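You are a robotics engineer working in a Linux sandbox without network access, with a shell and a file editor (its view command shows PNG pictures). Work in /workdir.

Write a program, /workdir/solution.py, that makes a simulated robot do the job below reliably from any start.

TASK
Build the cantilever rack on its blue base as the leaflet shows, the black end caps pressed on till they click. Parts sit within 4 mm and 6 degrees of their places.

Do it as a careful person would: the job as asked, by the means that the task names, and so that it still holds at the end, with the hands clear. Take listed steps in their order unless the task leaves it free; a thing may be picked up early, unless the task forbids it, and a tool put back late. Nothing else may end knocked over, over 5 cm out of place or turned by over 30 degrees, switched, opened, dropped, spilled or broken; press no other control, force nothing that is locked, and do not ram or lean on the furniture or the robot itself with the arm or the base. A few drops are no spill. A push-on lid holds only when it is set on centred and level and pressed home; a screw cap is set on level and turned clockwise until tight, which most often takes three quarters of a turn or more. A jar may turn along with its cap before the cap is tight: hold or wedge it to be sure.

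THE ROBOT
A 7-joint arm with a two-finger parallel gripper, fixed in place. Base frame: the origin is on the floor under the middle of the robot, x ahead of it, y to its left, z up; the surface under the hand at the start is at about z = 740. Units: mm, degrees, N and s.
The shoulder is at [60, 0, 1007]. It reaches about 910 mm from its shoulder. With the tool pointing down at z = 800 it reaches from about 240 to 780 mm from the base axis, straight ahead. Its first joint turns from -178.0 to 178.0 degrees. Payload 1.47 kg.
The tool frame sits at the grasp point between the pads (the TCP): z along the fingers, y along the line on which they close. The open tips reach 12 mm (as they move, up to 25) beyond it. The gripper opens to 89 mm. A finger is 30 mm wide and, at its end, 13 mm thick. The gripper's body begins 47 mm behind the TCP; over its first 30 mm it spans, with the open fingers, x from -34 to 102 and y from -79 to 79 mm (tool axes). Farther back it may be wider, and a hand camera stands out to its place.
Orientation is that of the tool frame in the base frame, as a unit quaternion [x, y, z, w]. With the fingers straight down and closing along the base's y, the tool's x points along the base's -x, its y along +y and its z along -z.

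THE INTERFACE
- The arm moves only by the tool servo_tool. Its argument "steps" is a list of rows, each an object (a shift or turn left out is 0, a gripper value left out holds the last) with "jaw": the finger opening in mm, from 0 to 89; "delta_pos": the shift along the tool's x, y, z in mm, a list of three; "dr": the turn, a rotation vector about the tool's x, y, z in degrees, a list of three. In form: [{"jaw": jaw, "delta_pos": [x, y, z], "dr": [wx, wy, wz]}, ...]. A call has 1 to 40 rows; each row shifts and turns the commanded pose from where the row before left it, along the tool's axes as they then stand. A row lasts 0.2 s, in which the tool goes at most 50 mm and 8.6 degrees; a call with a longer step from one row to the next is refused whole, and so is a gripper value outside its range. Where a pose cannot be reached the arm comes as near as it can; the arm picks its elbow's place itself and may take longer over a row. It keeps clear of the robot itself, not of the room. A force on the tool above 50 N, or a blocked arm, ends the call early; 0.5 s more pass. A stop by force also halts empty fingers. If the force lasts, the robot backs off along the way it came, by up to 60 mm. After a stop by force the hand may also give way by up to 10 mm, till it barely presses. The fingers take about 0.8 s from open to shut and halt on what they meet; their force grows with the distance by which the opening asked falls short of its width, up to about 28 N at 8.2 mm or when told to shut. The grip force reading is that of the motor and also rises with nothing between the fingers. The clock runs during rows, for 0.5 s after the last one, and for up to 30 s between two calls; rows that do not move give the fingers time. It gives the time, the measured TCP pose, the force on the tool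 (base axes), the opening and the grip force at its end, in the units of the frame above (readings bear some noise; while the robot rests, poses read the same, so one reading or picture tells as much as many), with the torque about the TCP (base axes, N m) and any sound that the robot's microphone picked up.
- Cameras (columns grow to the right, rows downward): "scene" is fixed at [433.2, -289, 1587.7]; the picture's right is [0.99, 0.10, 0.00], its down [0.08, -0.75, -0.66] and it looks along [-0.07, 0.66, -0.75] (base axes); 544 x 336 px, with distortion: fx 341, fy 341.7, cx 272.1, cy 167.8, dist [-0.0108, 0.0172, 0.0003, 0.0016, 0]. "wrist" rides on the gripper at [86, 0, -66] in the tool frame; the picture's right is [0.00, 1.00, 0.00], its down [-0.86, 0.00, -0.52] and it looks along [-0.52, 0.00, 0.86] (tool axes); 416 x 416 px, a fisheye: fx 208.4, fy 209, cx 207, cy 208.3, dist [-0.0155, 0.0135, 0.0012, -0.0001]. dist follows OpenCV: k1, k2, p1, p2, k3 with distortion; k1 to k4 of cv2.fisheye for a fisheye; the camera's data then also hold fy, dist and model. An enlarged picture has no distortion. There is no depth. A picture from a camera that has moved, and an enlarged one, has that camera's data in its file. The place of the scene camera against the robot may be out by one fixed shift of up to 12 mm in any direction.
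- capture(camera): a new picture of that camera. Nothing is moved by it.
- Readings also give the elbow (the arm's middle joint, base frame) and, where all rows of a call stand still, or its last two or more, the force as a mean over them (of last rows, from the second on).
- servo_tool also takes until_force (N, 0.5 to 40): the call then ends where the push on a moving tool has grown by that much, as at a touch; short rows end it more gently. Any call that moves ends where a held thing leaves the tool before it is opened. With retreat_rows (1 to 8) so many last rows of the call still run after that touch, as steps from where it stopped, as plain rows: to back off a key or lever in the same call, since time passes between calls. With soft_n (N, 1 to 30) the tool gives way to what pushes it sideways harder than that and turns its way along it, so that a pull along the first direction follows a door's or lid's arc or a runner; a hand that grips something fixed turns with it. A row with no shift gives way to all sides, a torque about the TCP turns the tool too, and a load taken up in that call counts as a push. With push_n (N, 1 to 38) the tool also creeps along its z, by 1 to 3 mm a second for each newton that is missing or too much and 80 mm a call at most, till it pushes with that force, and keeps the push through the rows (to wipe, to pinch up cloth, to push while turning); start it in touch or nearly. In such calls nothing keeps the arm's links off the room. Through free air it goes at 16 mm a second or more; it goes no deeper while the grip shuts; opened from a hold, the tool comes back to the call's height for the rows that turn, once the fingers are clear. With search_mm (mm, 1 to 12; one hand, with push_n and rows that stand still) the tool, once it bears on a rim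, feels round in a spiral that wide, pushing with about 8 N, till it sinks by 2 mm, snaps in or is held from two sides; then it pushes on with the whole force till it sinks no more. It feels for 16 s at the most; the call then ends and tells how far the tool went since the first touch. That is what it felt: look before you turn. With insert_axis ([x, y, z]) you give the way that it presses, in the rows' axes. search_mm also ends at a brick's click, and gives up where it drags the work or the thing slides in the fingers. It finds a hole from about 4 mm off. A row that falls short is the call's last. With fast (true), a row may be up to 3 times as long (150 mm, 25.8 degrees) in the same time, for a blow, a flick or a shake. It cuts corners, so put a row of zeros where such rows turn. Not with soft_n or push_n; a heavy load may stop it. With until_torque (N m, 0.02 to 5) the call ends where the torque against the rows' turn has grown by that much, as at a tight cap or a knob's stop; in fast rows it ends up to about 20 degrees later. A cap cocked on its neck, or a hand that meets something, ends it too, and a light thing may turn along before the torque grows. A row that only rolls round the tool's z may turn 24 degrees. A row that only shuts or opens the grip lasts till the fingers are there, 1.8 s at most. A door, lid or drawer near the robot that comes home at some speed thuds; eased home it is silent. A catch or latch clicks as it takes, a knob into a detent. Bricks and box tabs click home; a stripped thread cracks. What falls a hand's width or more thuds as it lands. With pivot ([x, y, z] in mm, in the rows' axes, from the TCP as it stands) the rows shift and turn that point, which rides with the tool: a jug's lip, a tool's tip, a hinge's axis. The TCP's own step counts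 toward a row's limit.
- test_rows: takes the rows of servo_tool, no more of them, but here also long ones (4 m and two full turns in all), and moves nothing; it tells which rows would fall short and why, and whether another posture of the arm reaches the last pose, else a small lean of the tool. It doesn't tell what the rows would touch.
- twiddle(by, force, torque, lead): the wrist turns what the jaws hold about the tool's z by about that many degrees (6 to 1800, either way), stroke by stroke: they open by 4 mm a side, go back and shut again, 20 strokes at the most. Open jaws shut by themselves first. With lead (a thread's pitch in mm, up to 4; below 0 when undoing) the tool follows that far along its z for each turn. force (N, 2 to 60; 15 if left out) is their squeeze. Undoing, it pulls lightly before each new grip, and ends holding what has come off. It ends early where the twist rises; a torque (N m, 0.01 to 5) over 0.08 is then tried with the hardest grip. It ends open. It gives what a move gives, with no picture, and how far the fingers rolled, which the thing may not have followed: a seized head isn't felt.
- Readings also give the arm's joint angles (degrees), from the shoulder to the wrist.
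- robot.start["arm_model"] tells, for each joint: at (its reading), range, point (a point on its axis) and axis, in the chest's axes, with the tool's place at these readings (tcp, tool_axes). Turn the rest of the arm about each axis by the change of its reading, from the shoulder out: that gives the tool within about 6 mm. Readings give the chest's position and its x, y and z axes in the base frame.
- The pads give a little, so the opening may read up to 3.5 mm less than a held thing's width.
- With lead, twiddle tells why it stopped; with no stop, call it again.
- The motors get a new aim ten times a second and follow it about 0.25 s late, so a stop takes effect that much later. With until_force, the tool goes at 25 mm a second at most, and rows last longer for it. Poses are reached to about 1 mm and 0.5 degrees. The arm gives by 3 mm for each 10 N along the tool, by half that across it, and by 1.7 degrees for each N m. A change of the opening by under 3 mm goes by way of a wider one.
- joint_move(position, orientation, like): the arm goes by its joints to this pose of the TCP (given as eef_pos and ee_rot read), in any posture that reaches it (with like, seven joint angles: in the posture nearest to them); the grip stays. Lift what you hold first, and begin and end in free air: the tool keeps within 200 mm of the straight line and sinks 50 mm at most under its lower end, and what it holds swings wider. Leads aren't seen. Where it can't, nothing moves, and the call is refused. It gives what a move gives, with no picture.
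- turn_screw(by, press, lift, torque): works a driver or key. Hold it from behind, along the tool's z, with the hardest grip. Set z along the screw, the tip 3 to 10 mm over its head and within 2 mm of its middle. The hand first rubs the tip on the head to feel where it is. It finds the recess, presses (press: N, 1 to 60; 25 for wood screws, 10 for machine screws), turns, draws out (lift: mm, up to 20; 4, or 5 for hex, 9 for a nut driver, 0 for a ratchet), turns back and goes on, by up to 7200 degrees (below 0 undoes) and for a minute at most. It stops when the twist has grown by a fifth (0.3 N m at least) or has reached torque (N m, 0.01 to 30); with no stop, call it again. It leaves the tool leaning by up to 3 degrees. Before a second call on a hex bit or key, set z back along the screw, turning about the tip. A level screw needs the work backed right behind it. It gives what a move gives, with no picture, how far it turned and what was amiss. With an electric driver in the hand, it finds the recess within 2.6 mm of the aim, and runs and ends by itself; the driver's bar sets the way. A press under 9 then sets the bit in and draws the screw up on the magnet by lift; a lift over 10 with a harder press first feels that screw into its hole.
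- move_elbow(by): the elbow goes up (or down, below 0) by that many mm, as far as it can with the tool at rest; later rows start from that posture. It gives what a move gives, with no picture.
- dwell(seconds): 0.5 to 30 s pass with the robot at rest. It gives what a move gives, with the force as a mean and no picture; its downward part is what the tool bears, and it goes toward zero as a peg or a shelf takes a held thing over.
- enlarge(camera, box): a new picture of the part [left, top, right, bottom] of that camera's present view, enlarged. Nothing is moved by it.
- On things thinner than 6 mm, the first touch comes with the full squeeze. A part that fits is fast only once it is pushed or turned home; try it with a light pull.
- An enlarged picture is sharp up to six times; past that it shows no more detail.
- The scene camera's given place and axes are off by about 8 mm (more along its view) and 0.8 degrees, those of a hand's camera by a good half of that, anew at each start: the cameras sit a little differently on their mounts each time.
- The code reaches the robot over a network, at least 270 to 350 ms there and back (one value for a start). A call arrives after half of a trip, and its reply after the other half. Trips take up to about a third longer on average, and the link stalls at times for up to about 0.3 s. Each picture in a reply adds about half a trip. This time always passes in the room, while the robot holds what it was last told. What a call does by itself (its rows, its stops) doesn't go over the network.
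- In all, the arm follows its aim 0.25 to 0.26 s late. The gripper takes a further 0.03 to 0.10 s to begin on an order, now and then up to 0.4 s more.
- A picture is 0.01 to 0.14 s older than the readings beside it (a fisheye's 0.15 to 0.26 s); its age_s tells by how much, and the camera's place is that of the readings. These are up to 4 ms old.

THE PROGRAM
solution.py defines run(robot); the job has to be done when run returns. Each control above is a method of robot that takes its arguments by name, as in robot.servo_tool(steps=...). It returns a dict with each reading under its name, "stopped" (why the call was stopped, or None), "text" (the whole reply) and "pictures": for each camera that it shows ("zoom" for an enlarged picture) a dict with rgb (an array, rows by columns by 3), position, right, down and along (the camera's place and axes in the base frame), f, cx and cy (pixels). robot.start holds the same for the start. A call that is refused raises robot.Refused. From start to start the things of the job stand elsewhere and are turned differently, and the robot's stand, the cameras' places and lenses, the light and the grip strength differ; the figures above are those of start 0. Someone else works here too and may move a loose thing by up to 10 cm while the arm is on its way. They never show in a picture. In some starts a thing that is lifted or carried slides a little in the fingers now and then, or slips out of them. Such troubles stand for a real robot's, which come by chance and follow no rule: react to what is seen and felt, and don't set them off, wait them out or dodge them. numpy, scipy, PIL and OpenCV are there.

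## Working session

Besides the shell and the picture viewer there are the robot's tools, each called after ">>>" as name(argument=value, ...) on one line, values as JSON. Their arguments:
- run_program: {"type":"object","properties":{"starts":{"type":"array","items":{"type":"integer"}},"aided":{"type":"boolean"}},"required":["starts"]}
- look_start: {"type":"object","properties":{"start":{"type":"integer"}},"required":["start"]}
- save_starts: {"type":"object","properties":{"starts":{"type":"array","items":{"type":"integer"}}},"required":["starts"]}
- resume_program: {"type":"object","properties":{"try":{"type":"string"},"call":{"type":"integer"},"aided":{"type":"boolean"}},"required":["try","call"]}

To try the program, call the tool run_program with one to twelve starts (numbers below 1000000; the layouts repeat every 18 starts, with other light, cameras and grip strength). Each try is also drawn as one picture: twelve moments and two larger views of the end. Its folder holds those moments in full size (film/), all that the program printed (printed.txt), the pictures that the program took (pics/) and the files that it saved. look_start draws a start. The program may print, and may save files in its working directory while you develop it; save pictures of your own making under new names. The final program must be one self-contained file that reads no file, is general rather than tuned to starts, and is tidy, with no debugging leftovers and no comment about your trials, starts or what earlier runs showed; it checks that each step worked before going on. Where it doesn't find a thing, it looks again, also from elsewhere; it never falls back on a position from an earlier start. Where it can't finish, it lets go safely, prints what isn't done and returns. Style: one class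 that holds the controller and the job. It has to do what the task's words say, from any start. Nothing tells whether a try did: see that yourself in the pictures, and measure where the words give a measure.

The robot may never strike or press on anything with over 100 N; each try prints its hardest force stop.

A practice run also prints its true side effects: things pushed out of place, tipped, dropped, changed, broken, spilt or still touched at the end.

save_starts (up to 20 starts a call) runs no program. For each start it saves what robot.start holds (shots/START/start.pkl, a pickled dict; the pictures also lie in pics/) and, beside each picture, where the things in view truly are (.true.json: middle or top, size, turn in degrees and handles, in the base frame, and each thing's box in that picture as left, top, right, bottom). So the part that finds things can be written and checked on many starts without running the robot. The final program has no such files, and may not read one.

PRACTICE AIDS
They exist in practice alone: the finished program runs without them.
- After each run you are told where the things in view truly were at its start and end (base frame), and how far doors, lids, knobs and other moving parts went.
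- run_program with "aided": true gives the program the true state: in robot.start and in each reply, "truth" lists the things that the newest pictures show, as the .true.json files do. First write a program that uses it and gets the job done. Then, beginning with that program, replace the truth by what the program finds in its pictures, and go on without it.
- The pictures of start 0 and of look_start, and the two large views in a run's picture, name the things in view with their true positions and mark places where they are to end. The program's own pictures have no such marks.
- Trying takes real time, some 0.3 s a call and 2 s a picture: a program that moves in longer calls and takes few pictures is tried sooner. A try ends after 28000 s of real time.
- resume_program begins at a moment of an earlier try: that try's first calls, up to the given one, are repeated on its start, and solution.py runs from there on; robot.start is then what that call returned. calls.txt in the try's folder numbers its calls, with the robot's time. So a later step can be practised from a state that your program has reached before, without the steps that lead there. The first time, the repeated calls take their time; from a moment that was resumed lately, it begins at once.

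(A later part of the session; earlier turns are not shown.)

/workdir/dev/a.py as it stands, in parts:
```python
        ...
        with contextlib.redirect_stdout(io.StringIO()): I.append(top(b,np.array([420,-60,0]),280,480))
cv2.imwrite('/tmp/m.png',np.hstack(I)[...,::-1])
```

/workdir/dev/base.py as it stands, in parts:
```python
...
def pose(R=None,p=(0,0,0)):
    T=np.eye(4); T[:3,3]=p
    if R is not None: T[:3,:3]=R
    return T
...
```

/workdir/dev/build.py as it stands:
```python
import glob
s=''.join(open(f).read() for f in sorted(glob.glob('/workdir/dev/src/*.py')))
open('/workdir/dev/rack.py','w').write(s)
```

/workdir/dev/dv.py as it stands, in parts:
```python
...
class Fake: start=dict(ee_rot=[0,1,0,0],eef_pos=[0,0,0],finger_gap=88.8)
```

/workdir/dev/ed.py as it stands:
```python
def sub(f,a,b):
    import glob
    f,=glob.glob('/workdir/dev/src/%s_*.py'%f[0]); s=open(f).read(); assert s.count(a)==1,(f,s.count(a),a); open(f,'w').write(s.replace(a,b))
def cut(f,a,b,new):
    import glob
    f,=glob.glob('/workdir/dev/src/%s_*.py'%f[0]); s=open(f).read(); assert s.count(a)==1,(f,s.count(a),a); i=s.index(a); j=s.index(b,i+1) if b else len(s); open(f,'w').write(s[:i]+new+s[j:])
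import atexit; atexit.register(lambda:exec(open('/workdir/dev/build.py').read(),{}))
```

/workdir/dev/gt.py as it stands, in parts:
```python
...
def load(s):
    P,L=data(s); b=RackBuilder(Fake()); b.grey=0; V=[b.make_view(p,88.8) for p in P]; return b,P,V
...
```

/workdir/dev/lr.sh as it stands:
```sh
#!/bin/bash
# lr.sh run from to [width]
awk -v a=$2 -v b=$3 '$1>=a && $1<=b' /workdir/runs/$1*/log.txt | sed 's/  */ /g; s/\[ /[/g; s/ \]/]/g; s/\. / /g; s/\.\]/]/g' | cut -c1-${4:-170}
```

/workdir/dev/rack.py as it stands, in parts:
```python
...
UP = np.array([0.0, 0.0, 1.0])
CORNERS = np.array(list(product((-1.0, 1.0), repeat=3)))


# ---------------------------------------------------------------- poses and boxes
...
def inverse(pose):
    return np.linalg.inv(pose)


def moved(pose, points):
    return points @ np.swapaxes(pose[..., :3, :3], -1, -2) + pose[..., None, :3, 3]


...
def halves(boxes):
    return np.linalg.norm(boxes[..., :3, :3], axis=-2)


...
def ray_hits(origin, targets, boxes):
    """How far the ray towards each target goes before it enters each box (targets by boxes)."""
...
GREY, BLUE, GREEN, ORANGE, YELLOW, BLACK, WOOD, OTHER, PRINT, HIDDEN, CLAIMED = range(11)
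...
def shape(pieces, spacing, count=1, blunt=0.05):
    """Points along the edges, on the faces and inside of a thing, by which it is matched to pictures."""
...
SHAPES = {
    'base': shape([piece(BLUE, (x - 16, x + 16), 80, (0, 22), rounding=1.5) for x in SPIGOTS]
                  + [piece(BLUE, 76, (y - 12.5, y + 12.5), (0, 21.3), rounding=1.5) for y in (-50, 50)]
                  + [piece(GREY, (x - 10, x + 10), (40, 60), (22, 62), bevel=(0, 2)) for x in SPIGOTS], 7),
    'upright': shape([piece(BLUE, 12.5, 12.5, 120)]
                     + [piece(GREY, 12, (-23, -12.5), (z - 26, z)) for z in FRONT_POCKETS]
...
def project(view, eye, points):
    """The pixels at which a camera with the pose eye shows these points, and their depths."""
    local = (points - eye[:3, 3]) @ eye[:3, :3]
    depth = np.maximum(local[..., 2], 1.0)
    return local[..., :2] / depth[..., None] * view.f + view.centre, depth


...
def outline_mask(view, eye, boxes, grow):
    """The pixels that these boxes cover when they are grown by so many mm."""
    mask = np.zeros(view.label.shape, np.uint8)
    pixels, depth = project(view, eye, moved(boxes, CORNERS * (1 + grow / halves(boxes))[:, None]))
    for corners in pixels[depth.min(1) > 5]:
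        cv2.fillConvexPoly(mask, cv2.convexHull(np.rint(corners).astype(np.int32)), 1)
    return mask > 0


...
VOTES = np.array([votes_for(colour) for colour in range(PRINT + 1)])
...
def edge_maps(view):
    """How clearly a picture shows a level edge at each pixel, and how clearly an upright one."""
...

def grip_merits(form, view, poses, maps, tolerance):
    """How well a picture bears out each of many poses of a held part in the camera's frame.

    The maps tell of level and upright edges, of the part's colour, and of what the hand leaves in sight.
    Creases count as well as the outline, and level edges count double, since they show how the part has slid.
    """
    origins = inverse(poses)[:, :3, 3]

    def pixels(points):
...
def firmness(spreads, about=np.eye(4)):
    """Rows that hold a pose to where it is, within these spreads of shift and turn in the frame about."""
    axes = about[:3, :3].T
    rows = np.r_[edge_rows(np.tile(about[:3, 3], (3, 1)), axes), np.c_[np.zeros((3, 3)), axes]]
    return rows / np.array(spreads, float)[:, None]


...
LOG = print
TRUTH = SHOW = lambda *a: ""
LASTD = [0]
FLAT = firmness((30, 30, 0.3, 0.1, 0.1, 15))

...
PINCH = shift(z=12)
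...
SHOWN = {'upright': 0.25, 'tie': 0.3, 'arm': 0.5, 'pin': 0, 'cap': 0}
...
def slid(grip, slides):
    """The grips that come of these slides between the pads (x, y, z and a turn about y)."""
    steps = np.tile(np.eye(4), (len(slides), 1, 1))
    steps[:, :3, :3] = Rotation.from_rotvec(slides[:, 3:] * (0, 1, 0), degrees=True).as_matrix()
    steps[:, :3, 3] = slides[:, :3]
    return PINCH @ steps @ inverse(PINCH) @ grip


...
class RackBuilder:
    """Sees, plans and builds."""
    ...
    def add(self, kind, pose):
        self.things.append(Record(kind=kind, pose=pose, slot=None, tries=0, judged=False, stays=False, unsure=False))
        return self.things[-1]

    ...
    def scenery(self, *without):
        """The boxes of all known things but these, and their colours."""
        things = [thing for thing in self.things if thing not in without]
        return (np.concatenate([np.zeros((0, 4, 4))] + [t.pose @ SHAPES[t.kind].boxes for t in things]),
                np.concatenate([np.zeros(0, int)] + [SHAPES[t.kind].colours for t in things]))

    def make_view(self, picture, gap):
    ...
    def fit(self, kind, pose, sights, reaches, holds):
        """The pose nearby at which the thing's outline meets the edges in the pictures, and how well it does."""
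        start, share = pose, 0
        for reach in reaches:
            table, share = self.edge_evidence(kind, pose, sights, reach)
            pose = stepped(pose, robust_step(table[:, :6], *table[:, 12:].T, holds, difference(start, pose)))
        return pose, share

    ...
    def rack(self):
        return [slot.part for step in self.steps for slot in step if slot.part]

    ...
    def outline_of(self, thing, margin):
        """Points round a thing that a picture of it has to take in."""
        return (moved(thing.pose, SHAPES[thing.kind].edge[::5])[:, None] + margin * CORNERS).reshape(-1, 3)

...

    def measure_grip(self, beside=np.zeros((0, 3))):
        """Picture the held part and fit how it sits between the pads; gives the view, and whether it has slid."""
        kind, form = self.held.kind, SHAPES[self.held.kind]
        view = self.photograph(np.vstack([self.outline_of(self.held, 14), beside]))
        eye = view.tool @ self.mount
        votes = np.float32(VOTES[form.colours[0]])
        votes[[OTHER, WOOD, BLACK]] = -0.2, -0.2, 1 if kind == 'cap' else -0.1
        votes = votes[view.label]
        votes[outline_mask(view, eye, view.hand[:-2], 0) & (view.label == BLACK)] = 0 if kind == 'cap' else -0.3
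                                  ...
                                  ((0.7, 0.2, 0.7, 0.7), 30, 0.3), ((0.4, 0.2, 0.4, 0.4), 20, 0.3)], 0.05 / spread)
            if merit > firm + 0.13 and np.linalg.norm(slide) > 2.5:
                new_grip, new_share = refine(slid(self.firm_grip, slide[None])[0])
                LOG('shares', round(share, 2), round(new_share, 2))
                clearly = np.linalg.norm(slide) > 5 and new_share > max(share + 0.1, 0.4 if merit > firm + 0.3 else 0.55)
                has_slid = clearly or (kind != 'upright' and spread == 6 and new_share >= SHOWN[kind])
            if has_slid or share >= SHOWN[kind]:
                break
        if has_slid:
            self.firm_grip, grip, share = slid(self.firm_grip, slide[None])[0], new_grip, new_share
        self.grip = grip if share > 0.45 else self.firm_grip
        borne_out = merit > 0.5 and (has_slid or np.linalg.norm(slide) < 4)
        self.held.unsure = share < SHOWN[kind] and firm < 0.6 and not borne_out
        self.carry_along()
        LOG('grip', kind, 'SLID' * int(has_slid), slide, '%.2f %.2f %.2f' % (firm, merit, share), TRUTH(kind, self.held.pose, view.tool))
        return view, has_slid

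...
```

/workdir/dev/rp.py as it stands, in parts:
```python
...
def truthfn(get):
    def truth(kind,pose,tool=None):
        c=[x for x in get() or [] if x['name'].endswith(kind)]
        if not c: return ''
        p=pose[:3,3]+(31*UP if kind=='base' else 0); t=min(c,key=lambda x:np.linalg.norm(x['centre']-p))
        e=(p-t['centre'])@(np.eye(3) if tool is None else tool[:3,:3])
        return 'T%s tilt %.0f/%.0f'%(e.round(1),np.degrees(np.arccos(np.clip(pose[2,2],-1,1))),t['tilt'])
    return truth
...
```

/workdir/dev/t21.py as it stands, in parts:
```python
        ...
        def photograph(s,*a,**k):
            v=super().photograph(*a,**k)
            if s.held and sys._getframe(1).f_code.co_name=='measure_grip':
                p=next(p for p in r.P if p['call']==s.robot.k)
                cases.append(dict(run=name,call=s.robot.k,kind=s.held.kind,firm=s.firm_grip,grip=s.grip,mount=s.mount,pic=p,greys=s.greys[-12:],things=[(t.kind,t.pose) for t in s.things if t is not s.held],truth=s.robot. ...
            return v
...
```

```bash
cd /workdir/dev; sed -n 150,345p src/g_see.py
```

```text
        headings = np.arange(-60, 60, 1.5) + azimuth(self.table.top[:3, 3]) - 90
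        poses = self.sweep((total ** 2 - squares) / np.maximum(count, 3), face, np.ones(len(face)), headings)
        self.things = [thing for thing in self.things if thing.kind != 'leaflet']
        if poses:
            self.add('leaflet', poses[0] @ inverse(LEAFLET_PRINT) @ LEAFLET_LEAN)

    def flat_poses(self, views, labels, kind):
        """The likeliest poses of the base or of a holder."""
        form = SHAPES[kind]
        spread = np.arange(-160, 161, 9.0)
        samples = np.array(list(product(spread, spread, [form.boxes[0, 2, 3]])))
        outside = box_distance(samples, form.boxes).min(1)
        inner, ring = outside < 0, (outside > 4) & (outside < 14)
        volume = self.likelihood(views, labels, VOTES[form.colours[0]], *self.over_table([1.7 * samples[0, 2]]))
        weights = inner / inner.sum() - 0.6 * ring / ring.sum()
        poses = self.sweep(volume, samples[inner | ring] * (1, 1, 0), weights[inner | ring], np.arange(0, 180, 5))
        return [pose @ turn(z=half) for pose in poses for half in (0, 180)]

    def find_holders(self, views):
        """Find the wooden holders that aren't known yet, the clearest first, since they look much alike."""
        while True:
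            labels = self.unclaimed(views, WOOD)
            fits = [(self.appraise(kind, pose, self.sights(views, kind, pose), labels, (10, 10, 5, 3, 2)), kind)
                    for kind in HOLDERS if not self.all_of(kind) for pose in self.flat_poses(views, labels, kind)]
            fits = [(fit.score * fit.share, fit.pose, kind) for fit, kind in fits if fit.sound]
            if not fits:
                return
            _, pose, kind = max(fits, key=lambda fit: fit[0])
            self.add(kind, pose)

    def place_base(self, views):
        """Find the base, and by it the camera's true place on the hand."""
        labels = self.unclaimed(views, BLUE)
        trials = []
        for pose in self.flat_poses(views, labels, 'base')[:2]:
            self.mount = CAMERA
            pose = self.calibrate(pose, views, (16, 12, 8, 5, 3))
            trials.append((self.appraise('base', pose, self.sights(views, 'base', pose), labels, (2,)), self.mount))
        best, self.mount = max(trials, key=lambda trial: trial[0].score, default=(None, CAMERA))
        return best and best.sound and self.add('base', best.pose)

    def plausibility(self, kind, pose, *without):
        """Less for a part that is sunk into other things, and less if they don't bear it up."""
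        if kind not in PARTS:
            return 1.0
        form = SHAPES[kind]
        solid = np.concatenate([self.scenery(*without)[0], GROUND[None]])
        solid = solid[box_distance(pose[None, :3, 3], solid)[0] < form.reach + 5]
        if len(solid) == 0:
            return 0.5
        points = moved(pose, np.vstack([form.edge, form.face]))
        distance = box_distance(points, solid).min(1)
        touching = (points[distance < 3.5] - moved(pose, form.centre[None]))[:, :2].astype(np.float32)
        borne = len(touching) > 2 and cv2.pointPolygonTest(cv2.convexHull(touching), (0.0, 0.0), True) > -3
        return 0.95 ** max(-distance.min() - 2, 0) * (1 if borne else 0.75)

    def appraise(self, kind, pose, sights, labels, reaches, *without):
        """Fit the thing from this pose on, and tell how well the views bear it out."""
        form = SHAPES[kind]
        pose, share = self.fit(kind, pose, sights, reaches, leeway(kind, pose))
        area, right, gain = self.coverage(kind, pose, sights, labels).T
        showing = ((right > 0.4 * area) & (right > 0.03 * form.area.sum())).sum()
        score = gain.sum() * (0.1 + share) * self.plausibility(kind, pose, *without)
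        if kind == 'cap' and pose[2, 2] < 0.9:
            score *= 0.7
        sound = share > 0.35 and showing >= 2 and gain.sum() > 0.3 * area.sum()
        sound &= moved(pose, form.vertices)[:, 2].min() > TABLE_Z - 6
        DEBUG(kind, pose[:3, 3], pose[2, :3], round(share, 2), showing, round(gain.sum() / (area.sum() + 1), 2), self.plausibility(kind, pose, *without), int(score))
        return SimpleNamespace(pose=pose, share=share, score=score, sound=sound)

    def best_variant(self, kind, pose, sights, labels, *without):
        """The best fit among the poses in which the part's main piece fills the same space."""
        spine, _, variants = SPINES[kind]
        poses = [pose @ spine @ variant @ inverse(spine) for variant in variants]
        if kind == 'cap':
            poses += [shift(x, y) @ pose for pose in poses if pose[2, 2] > 0.9 for x, y in 1.2 * CORNERS[::2, :2]]
        if kind == 'cap' or (kind == 'upright' and abs(pose[2, 2]) > 0.98):
            poses = [self.lowered(kind, pose, *without) for pose in poses]
        odds = [self.plausibility(kind, pose, *without) for pose in poses]
        fits = [self.appraise(kind, pose, sights, labels, (4, 3, 2), *without)
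                for pose, chance in zip(poses, odds) if chance > 0.5 * max(odds)]
        return max(fits, key=lambda fit: fit.score)

    def lowered(self, kind, pose, *without):
        """The pose moved up or down till the thing rests on the table or on a holder."""
        boxes, colours = self.scenery(*without)
        rises = TABLE_Z - moved(pose, SHAPES[kind].vertices)[:, 2].min() + np.arange(0, 40, 2.0)
        poses = np.array([shift(z=rise) @ pose for rise in rises])
        return poses[(clearance(poses[:, None] @ SHAPES[kind].boxes, boxes[colours == WOOD], 0) > -1.5).argmax()]

    def rough_poses(self, kind, seed, views, labels):
        """A few poses near the seed in which the part lies within what all views show of its colour."""
        form = SHAPES[kind]
        pitch = np.clip(form.reach / 20, 2.5, 6)
        spine, leans, _ = SPINES[kind]
        room = form.reach + 10
        low = np.r_[seed[:2] - 2 * room, max(TABLE_Z - 1.5 * pitch, seed[2] - 2 * form.reach - 10)]
        size = np.ceil(np.array([4 * room, 4 * room, 2 * form.reach + 50]) / pitch).astype(int) + 3
        volume = self.likelihood(views, labels, VOTES[form.colours[0]], low, (pitch,) * 3, size)
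        volume[:, :, [0, 1, -1]] = -1
        inside = moved(inverse(spine) @ form.boxes[0], np.random.default_rng(0).uniform(-0.9, 0.9, (60, 3)))
        turns = [turn(z=yaw) @ turn(y=lean) for lean in leans
                 for yaw in np.arange(0, 360 if 0 < lean < 90 else 180, np.clip(500 / form.reach, 5, 20))
                 if lean or yaw < 1]
        anchors = np.argwhere(volume > 0.35)
        anchors = anchors[np.linalg.norm(low[:2] + pitch * anchors[:, :2] - seed[:2], axis=1) < room]
        if len(anchors) == 0:
            return []
        anchors = anchors[::len(anchors) // 2000 + 1]
        padded = np.pad(volume, ((0, 0), (0, 0), (30, 30)), constant_values=-1).copy()
        strides = np.array(padded.strides) // padded.itemsize
        cells = np.rint(moved(np.array(turns), inside) / pitch).astype(int) @ strides
        scores = np.array([padded.take(((anchors + (0, 0, 30)) @ strides)[:, None] + row).mean(1) for row in cells])
        poses = []
        axes = np.array(turns)[:, :3, 2]
        while len(poses) < 4 and scores.max() > 0.15:
            k, a = np.unravel_index(scores.argmax(), scores.shape)
            poses.append(shift(*low + pitch * anchors[a]) @ turns[k])
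            alike = np.abs(axes @ axes[k]) > np.cos(2 * pitch / form.reach + 0.05)
            scores[np.ix_(alike, np.linalg.norm(anchors - anchors[a], axis=1) < 3.5)] = 0
        return [pose @ turn(x=flip) @ turn(z=roll) @ inverse(spine) for pose in poses for flip in (0, 180)
                for roll in {'pin': [0], 'cap': range(0, 90, 15)}.get(kind, range(0, 360, 30))]

    def recognise(self, kind, seed, views, labels):
        """Try to account for what is seen at the seed as a part of this kind."""
        form, (spine, _, variants) = SHAPES[kind], SPINES[kind]
        near = self.best_views(views, seed + min(form.reach / 2, 20) * CORNERS, 6)
        poses = self.rough_poses(kind, seed, near, labels)
        if not poses:
            return False
        first = np.clip(form.reach / 6, 4, 10)
        sights = self.sights(views, kind, poses[0])
        for slide in (True, False):
            gains = [self.coverage(kind, pose, sights[:4], labels)[:, 2].sum() for pose in poses]
            fits = [self.appraise(kind, poses[k], sights, labels, (first, first, first / 2, 3))
                    for k in np.argsort(gains)[::-1][:5 if slide else 3]]
            best = max(fits, key=lambda fit: fit.score)
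            if not slide or form.reach < 100:
                break
            poses = [best.pose @ spine @ shift(z=z) @ variant @ inverse(spine)
                     for z in range(-72, 73, 8) for variant in variants]
        if best.share > 0.2:
            best = self.best_variant(kind, best.pose, self.sights(views, kind, best.pose), labels)
        return best.sound and self.add(kind, best.pose)

    def find(self, views, kind, heights):
        """Look at these heights for the parts of this kind that aren't known yet; gives the spots that stay unclear."""
        form = SHAPES[kind]
        spot = np.sort(halves(form.boxes[0]))[1]
        points = self.table.cells[:, :, None] + UP * heights[:, None]
        untried = (self.table.inset > (5 if kind == 'cap' else -20)) & (radius(self.table.cells) < 900)
        unclear, odds = [], None
        for place in self.rejected:
            if sum(np.linalg.norm(other - place) < 10 for other in self.rejected) > 1:
                untried &= np.linalg.norm(self.table.cells[..., :2] - place[:2], axis=2) > 25
        while len(unclear) < 5 and len(self.all_of(kind)) < form.count:
            if odds is None:
                labels = self.unclaimed(views, form.colours[0])
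                odds = self.likelihood(views, labels, VOTES[form.colours[0]], *self.over_table(heights))
                odds = np.maximum(odds, 0)
                odds = cv2.GaussianBlur(odds, (0, 0), spot / 10) - 1.5 * cv2.GaussianBlur(odds, (0, 0), 6)
            best = np.unravel_index((odds * untried[..., None]).argmax(), odds.shape)
            if odds[best] < 0.1 or not untried[best[:2]]:
                break
            if self.recognise(kind, points[best], views, labels):
                odds = None
            else:
                untried &= np.linalg.norm(points[:, :, 0, :2] - points[best][:2], axis=2) > 2 * spot + 10
                unclear.append(points[best])
        return unclear

    def map_table(self, views):
        """Find the grey work table among its neighbours, as a grid of cells that are on it."""
        steps = np.arange(-1320, 1321, CELL)
        cells = np.stack(np.meshgrid(steps + SHOULDER[0], steps, [TABLE_Z], indexing='ij'), -1)[:, :, 0]
        votes = self.likelihood(views, self.unclaimed(views, GREY), TABLE_VOTES, cells[0, 0], (CELL,) * 3,
                                (*cells.shape[:2], 1))[..., 0]
        middle = (len(steps) // 2,) * 2
        trials = []
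        for heading in np.arange(0, 360, 1.5):
            turned = cv2.warpAffine(votes, cv2.getRotationMatrix2D(middle, -heading, 1), votes.shape)
            score = cv2.blur(turned, tuple(np.int32(2 * halves(TABLE)[1::-1] / CELL).tolist()))
            near = (np.abs(steps[:, None]) < 500) & (steps > 400) & (steps < 900)
            i, j = np.unravel_index(np.where(near, score, -1).argmax(), score.shape)
            trials.append((score[i, j], heading, steps[i], steps[j]))
        _, heading, x, y = max(trials)
        top = shift(SHOULDER[0]) @ turn(z=heading) @ shift(x, y) @ TABLE
        inset = -box_distance(cells.reshape(-1, 3), top[None]).reshape(votes.shape)
        j, i, columns, rows = cv2.boundingRect(np.uint8(inset > -20))
        crop = np.s_[i:i + rows, j:j + columns]
        self.table = SimpleNamespace(cells=cells[crop], inset=inset[crop], within=inset[crop] > -20, top=top)
```

```bash
cd /workdir/dev; export OMP_NUM_THREADS=1 OPENBLAS_NUM_THREADS=1; cat > t22.py <<'E'
from rp import *
C=[c for f in ('gcases','g1','g2') for c in pickle.load(open('/tmp/%s.pkl'%f,'rb'))]
def one(c):
    b=RackBuilder(Fake()); b.greys=list(c['greys']); b.mount=c['mount']
    for k,p in c['things']: b.add(k,p)
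    v=b.make_view(c['pic'],c['pic']['gap']); b.tool=v.tool; b.held=b.add(c['kind'],v.tool@c['grip']); b.grip=c['grip']; b.firm_grip=c['firm']; b.photograph=lambda *a:v
    out=[]; rack.LOG=lambda *a:out.append(a); rack.TRUTH=truthfn(lambda:c['truth']); _,sl=b.measure_grip()
    t=min([x for x in c['truth'] if x['name'].endswith(c['kind'])] or [dict(centre=b.held.pose[:3,3]+99)],key=lambda x:np.linalg.norm(x['centre']-b.held.pose[:3,3])); e=np.linalg.norm(t['centre']-b.held.pose[:3,3])
    if (3.5<e<60) or b.held.unsure or (sl and e>60): print(c['run'][-3:],c['call'],'UNSURE'*int(b.held.unsure),*out[-1][1:],flush=True)
    return e,sl,b.held.unsure
from multiprocessing import Pool
with Pool(2) as p: R=np.array(p.map(one,C))
e=R[:,0]; print(len(C),'known',(e<60).sum(),'bad',((e>3.5)&(e<60)).sum(),'>2.5',((e>2.5)&(e<60)).sum(),'slid',R[:,1].sum(),'unsure',R[:,2].sum())
E
time python3 t22.py | sort | cut -c1-150
```

```text
152 292  upright  [ 4.03 -0.42  1.19 -0.92] 0.13 0.41 0.37 T[-2.3 -0.4 -3.4] tilt 0/0
152 960  cap SLID [-0.   -0.45  2.04  4.18] 0.48 0.75 0.80 
153 447  arm  [-3.96 -0.05  2.39 14.51] 0.70 0.79 0.75 T[-2.4  0.4 -2.7] tilt 16/20
155 237  upright  [ 2.64 -0.    4.7   2.51] 0.45 0.82 0.68 T[-26.9   0.5 -28.5] tilt 1/16
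155 247  upright SLID [2.92 0.44 4.31 2.64] 0.29 0.82 0.81 T[-19.3   0.9 -18.9] tilt 3/16
155 250  upright  [-0.19  0.13  0.26  0.13] 0.84 0.85 0.63 T[-20.    0.3 -18.7] tilt 0/13
155 270  upright  [-3.91  0.    9.12  2.12] 0.38 0.77 0.61 T[-23.8   0.8 -33.8] tilt 0/17
155 273  upright  [-0.32 -0.25  0.66  0.07] 0.90 0.92 0.57 T[-22.5   1.1 -21.3] tilt 0/15
155 284  upright  [ 0.07 -0.16  0.1   0.05] 0.91 0.91 0.82 T[-21.8   1.3 -20.1] tilt 0/14
155 906  arm SLID [1.88 0.15 0.26 2.09] 0.43 0.65 0.51 T[ -3.1 -12.8  -1.8] tilt 13/91
155 911  arm  [ 1.89  0.05 -0.15  0.62] 0.47 0.69 0.60 T[ -4.4 -13.3  -1.7] tilt 15/89
157 301  tie SLID [-5.34  0.2  -4.09 -3.34] 0.03 0.34 0.80 T[-19.  145.6  38.4] tilt 0/0
157 304  tie SLID [-4.53  0.18 -7.52 -2.03] 0.09 0.32 0.46 T[-20.  145.   33.8] tilt 0/0
157 307  tie SLID [-10.85  -0.24  -2.25  -5.49] 0.03 0.24 0.40 T[-27.9 145.3  36.2] tilt 0/0
157 310  tie SLID [-7.35 -0.07 -7.57 -4.82] 0.02 0.21 0.52 T[-29.2 144.9  28.6] tilt 0/0
157 629  arm SLID [ 1.62 -0.29  1.06 -2.64] 0.53 0.68 0.67 T[ 0.4  0.3 -4. ] tilt 18/15
167 1088  tie SLID [ 1.77 -0.49  5.39 -4.85] 0.61 0.77 0.80 T[  -5.5 -204.   -64. ] tilt 95/90
167 403  tie  [ 4.4  -0.52  1.09  1.04] 0.24 0.34 0.59 T[30.8  0.1 -1.1] tilt 90/89
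167 408 UNSURE tie  [-33.02  -0.38   5.65   3.37] 0.06 0.44 0.14 T[30.1 -0.1 -6.9] tilt 0/4
167 705  tie SLID [12.14 -0.37 -9.85 -8.73] 0.25 0.48 0.83 T[-34.1  -0.8 -26.3] tilt 98/100
167 708  tie SLID [ 7.92  0.41 -8.99 -8.88] 0.43 0.58 0.83 T[-34.6  -0.8 -27.9] tilt 99/102
167 711  tie  [ 1.12 -0.2  -0.51 -0.26] 0.63 0.67 0.85 T[-33.3  -1.  -29. ] tilt 90/93
167 867  tie SLID [-1.32 -0.54  1.46  1.7 ] 0.60 0.80 0.81 T[ -6.6 215.  -73.8] tilt 90/85
167 987  tie  [ 1.03 -0.27 -7.65 -1.33] 0.69 0.81 0.79 T[ 1.3 -0.1  4.2] tilt 89/90
167 990  tie  [ 0.22 -0.12 -0.18 -0.11] 0.83 0.84 0.78 T[ 3.2  0.  -2.4] tilt 90/90
168 608  arm SLID [12.39 -0.75 20.46 -4.42] 0.22 0.57 0.58 T[ 7.2 -0.7 -3. ] tilt 3/2
426 known 325 bad 19 >2.5 33 slid 54.0 unsure 1.0
real	1m10.090s
user	2m8.255s
sys	0m7.430s
```

```bash
cd /workdir/dev; export OMP_NUM_THREADS=1 OPENBLAS_NUM_THREADS=1; cat > t32.py <<'E'
from rp import *
C=[c for f in ('gcases','g1','g2') for c in pickle.load(open('/tmp/%s.pkl'%f,'rb'))]
I=[]
for a in sys.argv[1:]:
    c=next(c for c in C if '%s:%d'%(c['run'][-3:],c['call'])==a)
    b=RackBuilder(Fake()); b.greys=list(c['greys']); b.mount=c['mount']
    for k,p in c['things']: b.add(k,p)
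    v=b.make_view(c['pic'],c['pic']['gap']); b.tool=v.tool; b.held=b.add(c['kind'],v.tool@c['grip']); b.grip=c['grip']; b.firm_grip=c['firm']; b.photograph=lambda *a:v
    rack.LOG=lambda *x:print(a,*x); rack.TRUTH=truthfn(lambda:c['truth']); b.measure_grip()
    im=cv2.resize(c['pic']['rgb'],(400,400)); s=400/c['pic']['rgb'].shape[0]
    for g,col in ((c['firm'],(255,0,255)),(b.grip,(0,255,255))):
        px,d=project(v,b.mount,moved(g,SHAPES[c['kind']].edge))
        for p in px[d>10]*s: cv2.circle(im,tuple(np.int32(p).tolist()),1,col,-1)
    cv2.putText(im,a,(5,15),0,.5,(255,255,0),1); I.append(im)
I+=[0*I[0]]*(-len(I)%4)
cv2.imwrite('/tmp/m.png',np.vstack([np.hstack(I[k:k+4]) for k in range(0,len(I),4)])[...,::-1])
E
python3 t32.py 167:403 167:705 155:906 168:608 >/dev/null; ./lr.sh 023_start167 385 440 150 | head -24;  ./lr.sh 023_start167 680 720 150 | head -30
```

```text
385 424s grip tie [0.1 -0.2 0.1 -0] 0.77 0.80 0.82 T[-0.1 -0.6 -2.2] tilt 90/89 G[-35 -0 34]
387 427s down [-0.2 -0.9 -0.6 0 -0.2 -0.2] [-0.5 -0.4 0.7]
389 429s plan tie 17.0 [-222 371 840] [-36 0 34] [0 0 -1] [94 46 0 98 62 109 -149] 
396 441s confirm tie [0.8 -0.5 -0.8 -0.2 -0.2 0.1] 0.92 [1 0.9] T[-0.2 -1 -0.8] tilt 90/90
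398 443s trim 1 [0.2 -0.6 -0.1] [0.3 -0.1 -0]
399 443s took [-0.1 -0.6 0.2 0.3 -0.1 -0] 15.1 25.3
403 447s grip tie [3.2 -0.4 2 -2] 0.24 0.33 0.59 T[30.8 0.1 -1.1] tilt 90/89 G[-67 -1 35]
403 447s plan tie 3.6 [408 367 817] [-36 1 34] [-0 0 -1] [49 20 -0 112 0 49 -40] 
408 455s shares 0.13 0.16
408 456s shares 0.13 0.43
408 456s grip tie SLID [-32.3 -0.4 4.7 3.5] 0.06 0.45 0.43 T[-0.8 -0.5 -0.1] tilt 3/4 G[-66 0 41]
408 456s plan down 18.3 [-222 372 840] [-69 0 37] [0.1 0 -1] [94 40 0 100 61 108 -146] 
413 463s grip tie [1.6 -0.5 -3.1 1.1] 0.60 0.71 0.82 T[-1.5 -0.4 -0] tilt 90/91 G[-65 -0 41]
415 466s down [1.1 -0.4 -0.3 0 -0.1 -0] [0.7 -0.1 -0.1]
417 468s plan tie 21.0 [-222 371 840] [-36 0 34] [0 0 -1] [94 46 0 98 62 109 -149] 
424 478s confirm tie [0.9 -0.2 -0.9 -0.4 -0.2 0.1] 0.92 [1 1] T[-0.6 -0.2 -0.9] tilt 90/90
427 480s trim 2 [0.3 0.8 -0] [-0 0.1 0.1]
428 481s took [-0 0.4 -0.7 -0 0.1 0.1] 15.2 25.0
432 485s shares 0.84 0.87
432 485s grip tie SLID [0.9 -0.7 -3.8 1.1] 0.54 0.77 0.87 T[0.2 -0.4 -2.9] tilt 91/90 G[-35 -0 33]
432 486s plan down 18.6 [-222 372 840] [-35 1 29] [0 -0 -1] [94 45 0 99 62 108 -149] 
435 488s grip tie [0 -0.2 0.1 0.1] 0.78 0.79 0.89 T[0.1 -0.2 -2.6] tilt 90/89 G[-35 -1 33]
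437 491s down [-0.3 -0.4 0.3 0 0.1 0.1] [0.4 -0.1 0]
439 493s plan tie 20.4 [-168 570 840] [-11 0 19] [0.7 0 -0.7] [82 47 20 79 31 72 62] 
681 722s grip tie [-0.2 -0.5 0.5 -0.2] 0.61 0.71 0.86 T?
683 725s down [-1.1 0.8 -0.3 0.2 -0.1 0] [-0.2 0.1 0.3]
685 727s plan tie 22.4 [-168 571 840] [-11 -6 13] [0.7 0.7 0] [62 37 60 119 -105 47 -70] 
690 732s STUCK there is no free way
690 733s plan tie 22.7 [-227 369 836] [9 0 20] [0.5 0 -0.9] [85 33 20 112 45 73 39] 
698 739s confirm tie [-1.4 -0 1.2 -0.2 -0.3 -0.1] 0.76 [1 1] T[-3.5 -2.6 -2.3] tilt 90/90
700 740s trim 1 [0.6 -0.4 -0.4] [0.1 -0 0.1]
701 741s took [0.4 0.6 -0 0.1 -0 0.1] 15.2 25.1
705 745s shares 0.38 0.54
705 745s grip tie SLID [2.9 -0.9 -4.3 2.3] 0.27 0.47 0.54 T[-43.3 -0.7 -17.5] tilt 88/100 G[29 0 26]
705 745s plan down 17.7 [-222 372 840] [9 -0 15] [0.5 -0 -0.9] [84 34 20 111 45 75 39] 
708 748s shares 0.48 0.86
708 748s grip tie SLID [8.3 0.4 -9.5 -9.4] 0.43 0.58 0.86 T[-34.2 -0.9 -28.5] tilt 99/102 G[29 0 26]
708 749s plan down 17.6 [-222 372 840] [6 -1 1] [0.6 -0 -0.8] [70 32 40 117 34 62 49] 
711 752s grip tie [1.2 -0.2 -0.7 -0.4] 0.63 0.67 0.85 T[-33.3 -1 -29] tilt 90/93 G[28 0 26]
712 753s down [-45.3 0.9 -0.7 -0.1 -0.3 -0.2] [0 -0.3 0.4]
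714 755s plan tie 23.1 [-223 372 840] [-62 0 20] [0.5 0 -0.9] [84 24 20 111 46 81 44] 
```

View /tmp/m.png

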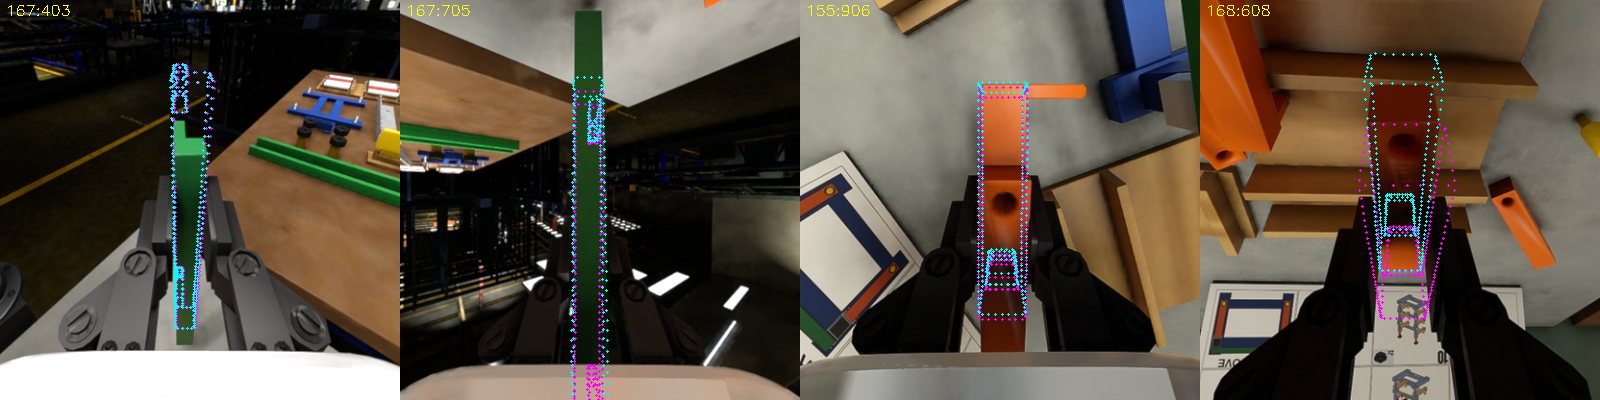

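```bash
cd /workdir/dev; export OMP_NUM_THREADS=1 OPENBLAS_NUM_THREADS=1; cp -r src /tmp/src_before_grip; cat > /tmp/e.py <<'E'
from ed import *
sub('a',"CORNERS = np.array(list(product((-1.0, 1.0), repeat=3)))\n","""CORNERS = np.array(list(product((-1.0, 1.0), repeat=3)))
RIMS = np.array([point for point in product(np.linspace(-1, 1, 13), repeat=3) if np.sort(np.abs(point))[1] == 1])
""")
cut('d',"    pixels, depth = project(view, eye, moved(boxes, CORNERS * (1 + grow","    return mask > 0","""    pixels, depth = project(view, eye, moved(boxes, RIMS * (1 + grow / halves(boxes))[:, None]))
    for points, ahead in zip(np.rint(pixels).astype(np.int32), depth > 5):
        if ahead.any():
            cv2.fillConvexPoly(mask, cv2.convexHull(points[ahead]), 1)
""")
sub('d','''def grip_merits(form, view, poses, maps, tolerance):''','''def explained(form, poses, rays):
    """For each pose of a part in a camera's frame, the share of these lines of sight that meet it."""
    origins, pace, met = inverse(poses)[:, None, :3, 3], 1 / (np.float32(rays @ poses[:, :3, :3]) + 1e-6), False
    for bounds in form.boxes:
        middle, half = np.float32(bounds[:3, 3] - origins) * pace, np.float32(halves(bounds) + 1) * np.abs(pace)
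        met = met | ((middle - half).max(2) < (middle + half).min(2))
    return met.sum(1) / (len(rays) + 1)


def grip_merits(form, view, poses, maps, tolerance):''')
cut('j','    def measure_grip(self','        if has_slid:\n            self.firm_grip','''    def grip_evidence(self, view):
        """The maps by which a picture of the held part is judged, and lines of sight to the patch that it makes there."""
        form, eye = SHAPES[self.held.kind], view.tool @ self.mount
        colour, boxes = form.colours[0], self.scenery(self.held)[0]
        votes = np.float32(VOTES[colour])
        votes[[OTHER, WOOD, BLACK]] = -0.2, -0.2, 1 if colour == BLACK else -0.1
        votes = votes[view.label]
        votes[outline_mask(view, eye, view.hand[:-2], 0) & (view.label == BLACK)] = 0 if colour == BLACK else -0.3
        points = moved(view.tool @ self.firm_grip, form.inside)
        before = ray_hits(eye[:3, 3], points, boxes) < np.linalg.norm(points - eye[:3, 3], axis=1)[:, None] - 25
        in_sight = ~outline_mask(view, eye, np.concatenate([view.hand[-2:], boxes[before.any(0)]]), 2)
        painted = (view.label == colour) & ~outline_mask(view, eye, boxes[self.scenery(self.held)[1] == colour], 3)
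        patches = cv2.connectedComponents(cv2.dilate(np.uint8(painted), np.ones((5, 5))))[1]
        own = np.isin(patches, patches[outline_mask(view, eye, view.tool @ self.firm_grip @ form.boxes[:1], 0)])
        pixels = np.argwhere(painted & own & in_sight & (colour != BLACK))[:, ::-1]
        pixels = self.random.permutation(pixels)[:150]
        rays = np.c_[(pixels - view.centre) / view.f, np.ones(len(pixels))]
        return [*edge_maps(view), votes, np.float32(in_sight)], rays

    def measure_grip(self, beside=np.zeros((0, 3))):
        """Picture the held part and fit how it sits between the pads; gives the view, and whether it has slid."""
        kind, form = self.held.kind, SHAPES[self.held.kind]
        view = self.photograph(np.vstack([self.outline_of(self.held, 14), beside]))
        maps, rays = self.grip_evidence(view)

        def climb(slides, stages, price):
            for spread, count, tolerance in stages:
                children = np.repeat(slides, count, axis=0)
                slides = np.vstack([np.zeros(4), slides, self.random.normal(children, spread)])
                poses = inverse(self.mount) @ slid(self.firm_grip, slides)
                shares = explained(form, poses, rays)
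                merits = grip_merits(form, view, poses, maps, tolerance) + RECALL * (shares - shares[0])
                merits -= price * np.linalg.norm(slides * (1, 3, 1, 0.7), axis=1)
                slides = slides[np.argsort(-merits)[:20]]
            return slides[0], merits.max()

        def refine(grip):
            holds = firmness((0.4, 0.3, 0.4, 0.3, 0.3, 0.3), inverse(grip) @ PINCH)
            sights = self.sights([view], kind, view.tool @ grip, self.held)
            pose, share = self.fit(kind, view.tool @ grip, sights, (2, 1.5), holds)
            return inverse(view.tool) @ pose, share

        _, firm = climb(np.zeros((1, 4)), [((0.6, 0.3, 0.6, 0.4), 100, 0.3)], 0.03)
        grip, share = refine(self.firm_grip)
        trials = [climb(np.outer((-35, -15, 0, 15, 35), (0, 0, 0, 1)),
                        [((spread, 0, spread, 9), 70 * spread, 1.8), ((2, 0.2, 2, 2), 40, 0.9),
                         ((0.7, 0.2, 0.7, 0.7), 30, 0.3), ((0.4, 0.2, 0.4, 0.4), 20, 0.3)], 0.003)
                  for spread in (5, 12, 22)[:1 + int(form.reach / 35)]]
        slide, merit = max(trials, key=lambda trial: trial[1] - 0.003 * np.linalg.norm(trial[0]))
        size, has_slid = np.linalg.norm(slide), False
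        if merit > max(firm + 0.13, 0.38) and size > 2.5:
            new_grip, new_share = refine(slid(self.firm_grip, slide[None])[0])
            LOG('shares', round(share, 2), round(new_share, 2))
            clearly = size > 5 and new_share > (0.3 if merit > firm + 0.3 else max(share + 0.1, 0.55))
            has_slid = clearly or (kind != 'upright' and size < 15 and new_share >= SHOWN[kind])
''')
sub('j',"(has_slid or np.linalg.norm(slide) < 4)","(has_slid or size < 4)")
sub('d',"LASTD = [0]","LASTD = [0]\nRECALL = 0.8")
E
PYTHONPATH=. python3 /tmp/e.py; time python3 t22.py | sort | cut -c1-150
```

```text
149 232  cap SLID [-0.61 -0.65 -2.07  3.94] 0.62 0.77 0.55 
149 685 UNSURE arm  [-6.49 -0.55  6.97  0.68] 0.17 0.41 0.00 T[ 21.6   0.1 -19.2] tilt 90/95
152 292  upright  [ 4.39 -0.7   1.   -1.29] 0.13 0.45 0.37 T[-2.3 -0.4 -3.4] tilt 0/0
152 960  cap SLID [ 0.38 -0.44  1.35  4.62] 0.48 0.77 0.74 
153 200  upright SLID [16.32 -0.22  3.52  4.38] 0.00 0.78 0.51 T[16.7 -0.5  2.7] tilt 86/90
153 447  arm  [-0.08  0.16 -0.7  21.24] 0.71 0.88 0.75 T[-2.4  0.4 -2.7] tilt 16/20
153 777  cap SLID [ 3.78 -0.11 -2.34 -5.68] 0.76 0.91 0.40 
155 237  upright SLID [2.89 0.28 4.17 2.61] 0.44 0.95 0.72 T[-20.    0.6 -20. ] tilt 2/16
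155 247  upright SLID [2.83 0.01 4.33 2.56] 0.27 0.97 0.79 T[-19.3   0.6 -18.9] tilt 3/16
155 250  upright  [-0.07 -0.01  0.11  0.09] 0.84 0.85 0.63 T[-20.    0.3 -18.7] tilt 0/13
155 270  upright SLID [-4.32 -0.04  9.75  2.01] 0.37 0.81 0.77 T[-23.9   1.  -20.2] tilt 2/17
155 273  upright  [-1.31 -0.33  1.7   0.03] 0.89 0.93 0.57 T[-22.5   1.1 -21.3] tilt 0/15
155 284  upright  [-0.26 -0.39  0.46  0.02] 0.86 0.91 0.82 T[-21.8   1.3 -20.1] tilt 0/14
155 906  arm SLID [ 3.86  0.55 -6.27 -2.66] 0.40 0.68 0.54 T[ -2.4 -12.2  -8.3] tilt 18/91
155 911  arm SLID [ 3.03  0.41 -4.07 -1.45] 0.47 0.69 0.54 T[ -3.3 -12.8  -6.3] tilt 17/89
157 245  tie SLID [-3.66 -0.11  5.27  0.78] 0.68 0.83 0.87 T[-1.8  0.1  3.5] tilt 89/91
157 301  tie SLID [-14.15   0.06  -8.73  -7.46] 0.46 0.78 0.63 T[-28.2 145.2  32.4] tilt 0/0
167 1085  tie SLID [ 2.16 -0.45  4.31 -5.04] 0.63 0.81 0.74 T[  -5.7 -202.8  -65.8] tilt 95/90
167 1088  tie SLID [ 2.26 -0.42  5.02 -5.29] 0.63 0.83 0.80 T[  -4.8 -204.   -64.7] tilt 95/90
167 403  tie SLID [-28.89  -1.02  -2.84  -0.14] 0.24 0.54 0.72 T[ 1.7 -0.2 -4.1] tilt 90/89
167 495  tie SLID [19.66 -0.77 15.4  -2.79] 0.55 0.86 0.78 T[  -1.  -204.5  -46.4] tilt 88/90
167 498  tie SLID [18.62 -0.57 16.69 -1.48] 0.59 0.89 0.79 T[  -4.9 -204.5  -45.8] tilt 91/90
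167 526  tie SLID [ 5.17 -0.61  3.95  6.59] 0.53 0.69 0.35 T[ 32.6 204.  -55.8] tilt 96/90
167 705  tie SLID [42.87 -0.9   8.   -9.57] 0.28 0.98 0.88 T[-3.2 -1.2 -8.7] tilt 99/100
167 708  tie SLID [ 40.17   0.18  14.44 -12.12] 0.42 0.97 0.92 T[-2.  -1.1 -5.2] tilt 102/102
167 711  tie  [30.32 -0.25 24.15 -1.45] 0.64 0.93 0.85 T[-33.3  -1.  -29. ] tilt 90/93
167 867  tie SLID [-1.4  -0.52  1.73  1.78] 0.66 0.84 0.81 T[ -6.7 215.  -73.6] tilt 90/85
167 990  tie  [ 6.9  -0.14 -2.92 -3.04] 0.83 0.85 0.78 T[ 3.2  0.  -2.4] tilt 90/90
168 608 UNSURE arm  [ 4.9  -0.13 16.19 -3.35] 0.23 0.75 0.10 T[ -4.5   0.3 -23.8] tilt 3/2
168 763  arm SLID [ 1.25 -0.43 -1.79 -5.47] 0.32 0.82 0.46 T[ 0.5 -1.1 -3.5] tilt 5/3
168 914 UNSURE arm  [ 3.81  0.06 -8.61 27.4 ] 0.40 0.68 0.46 T[ 0.5 -0.6 -2.4] tilt 1/2
426 known 325 bad 20 >2.5 41 slid 63.0 unsure 3.0
real	6m27.677s
user	11m21.593s
sys	0m58.552s
```

```bash
cd /workdir/dev; export OMP_NUM_THREADS=1 OPENBLAS_NUM_THREADS=1; python3 t32.py 149:685 153:200 167:495 168:608 155:237 157:301 167:711 168:914 | cut -c1-150
```

```text
149:685 shares 0.0 0.09
149:685 grip arm  [-6.49 -0.55  6.97  0.68] 0.17 0.41 0.00 T[ 21.6   0.1 -19.2] tilt 90/95
153:200 shares 0.52 0.51
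153:200 grip upright SLID [16.32 -0.22  3.52  4.38] 0.00 0.78 0.51 T[16.7 -0.5  2.7] tilt 86/90
167:495 shares 0.66 0.78
167:495 grip tie SLID [19.66 -0.77 15.4  -2.79] 0.55 0.86 0.78 T[  -1.  -204.5  -46.4] tilt 88/90
168:608 shares 0.1 0.2
168:608 grip arm  [ 4.9  -0.13 16.19 -3.35] 0.23 0.75 0.10 T[ -4.5   0.3 -23.8] tilt 3/2
155:237 shares 0.68 0.72
155:237 grip upright SLID [2.89 0.28 4.17 2.61] 0.44 0.95 0.72 T[-20.    0.6 -20. ] tilt 2/16
157:301 shares 0.76 0.63
157:301 grip tie SLID [-14.15   0.06  -8.73  -7.46] 0.46 0.78 0.63 T[-28.2 145.2  32.4] tilt 0/0
167:711 shares 0.85 0.92
167:711 grip tie  [30.32 -0.25 24.15 -1.45] 0.64 0.93 0.85 T[-33.3  -1.  -29. ] tilt 90/93
168:914 shares 0.46 0.22
168:914 grip arm  [ 3.81  0.06 -8.61 27.4 ] 0.40 0.68 0.46 T[ 0.5 -0.6 -2.4] tilt 1/2
```

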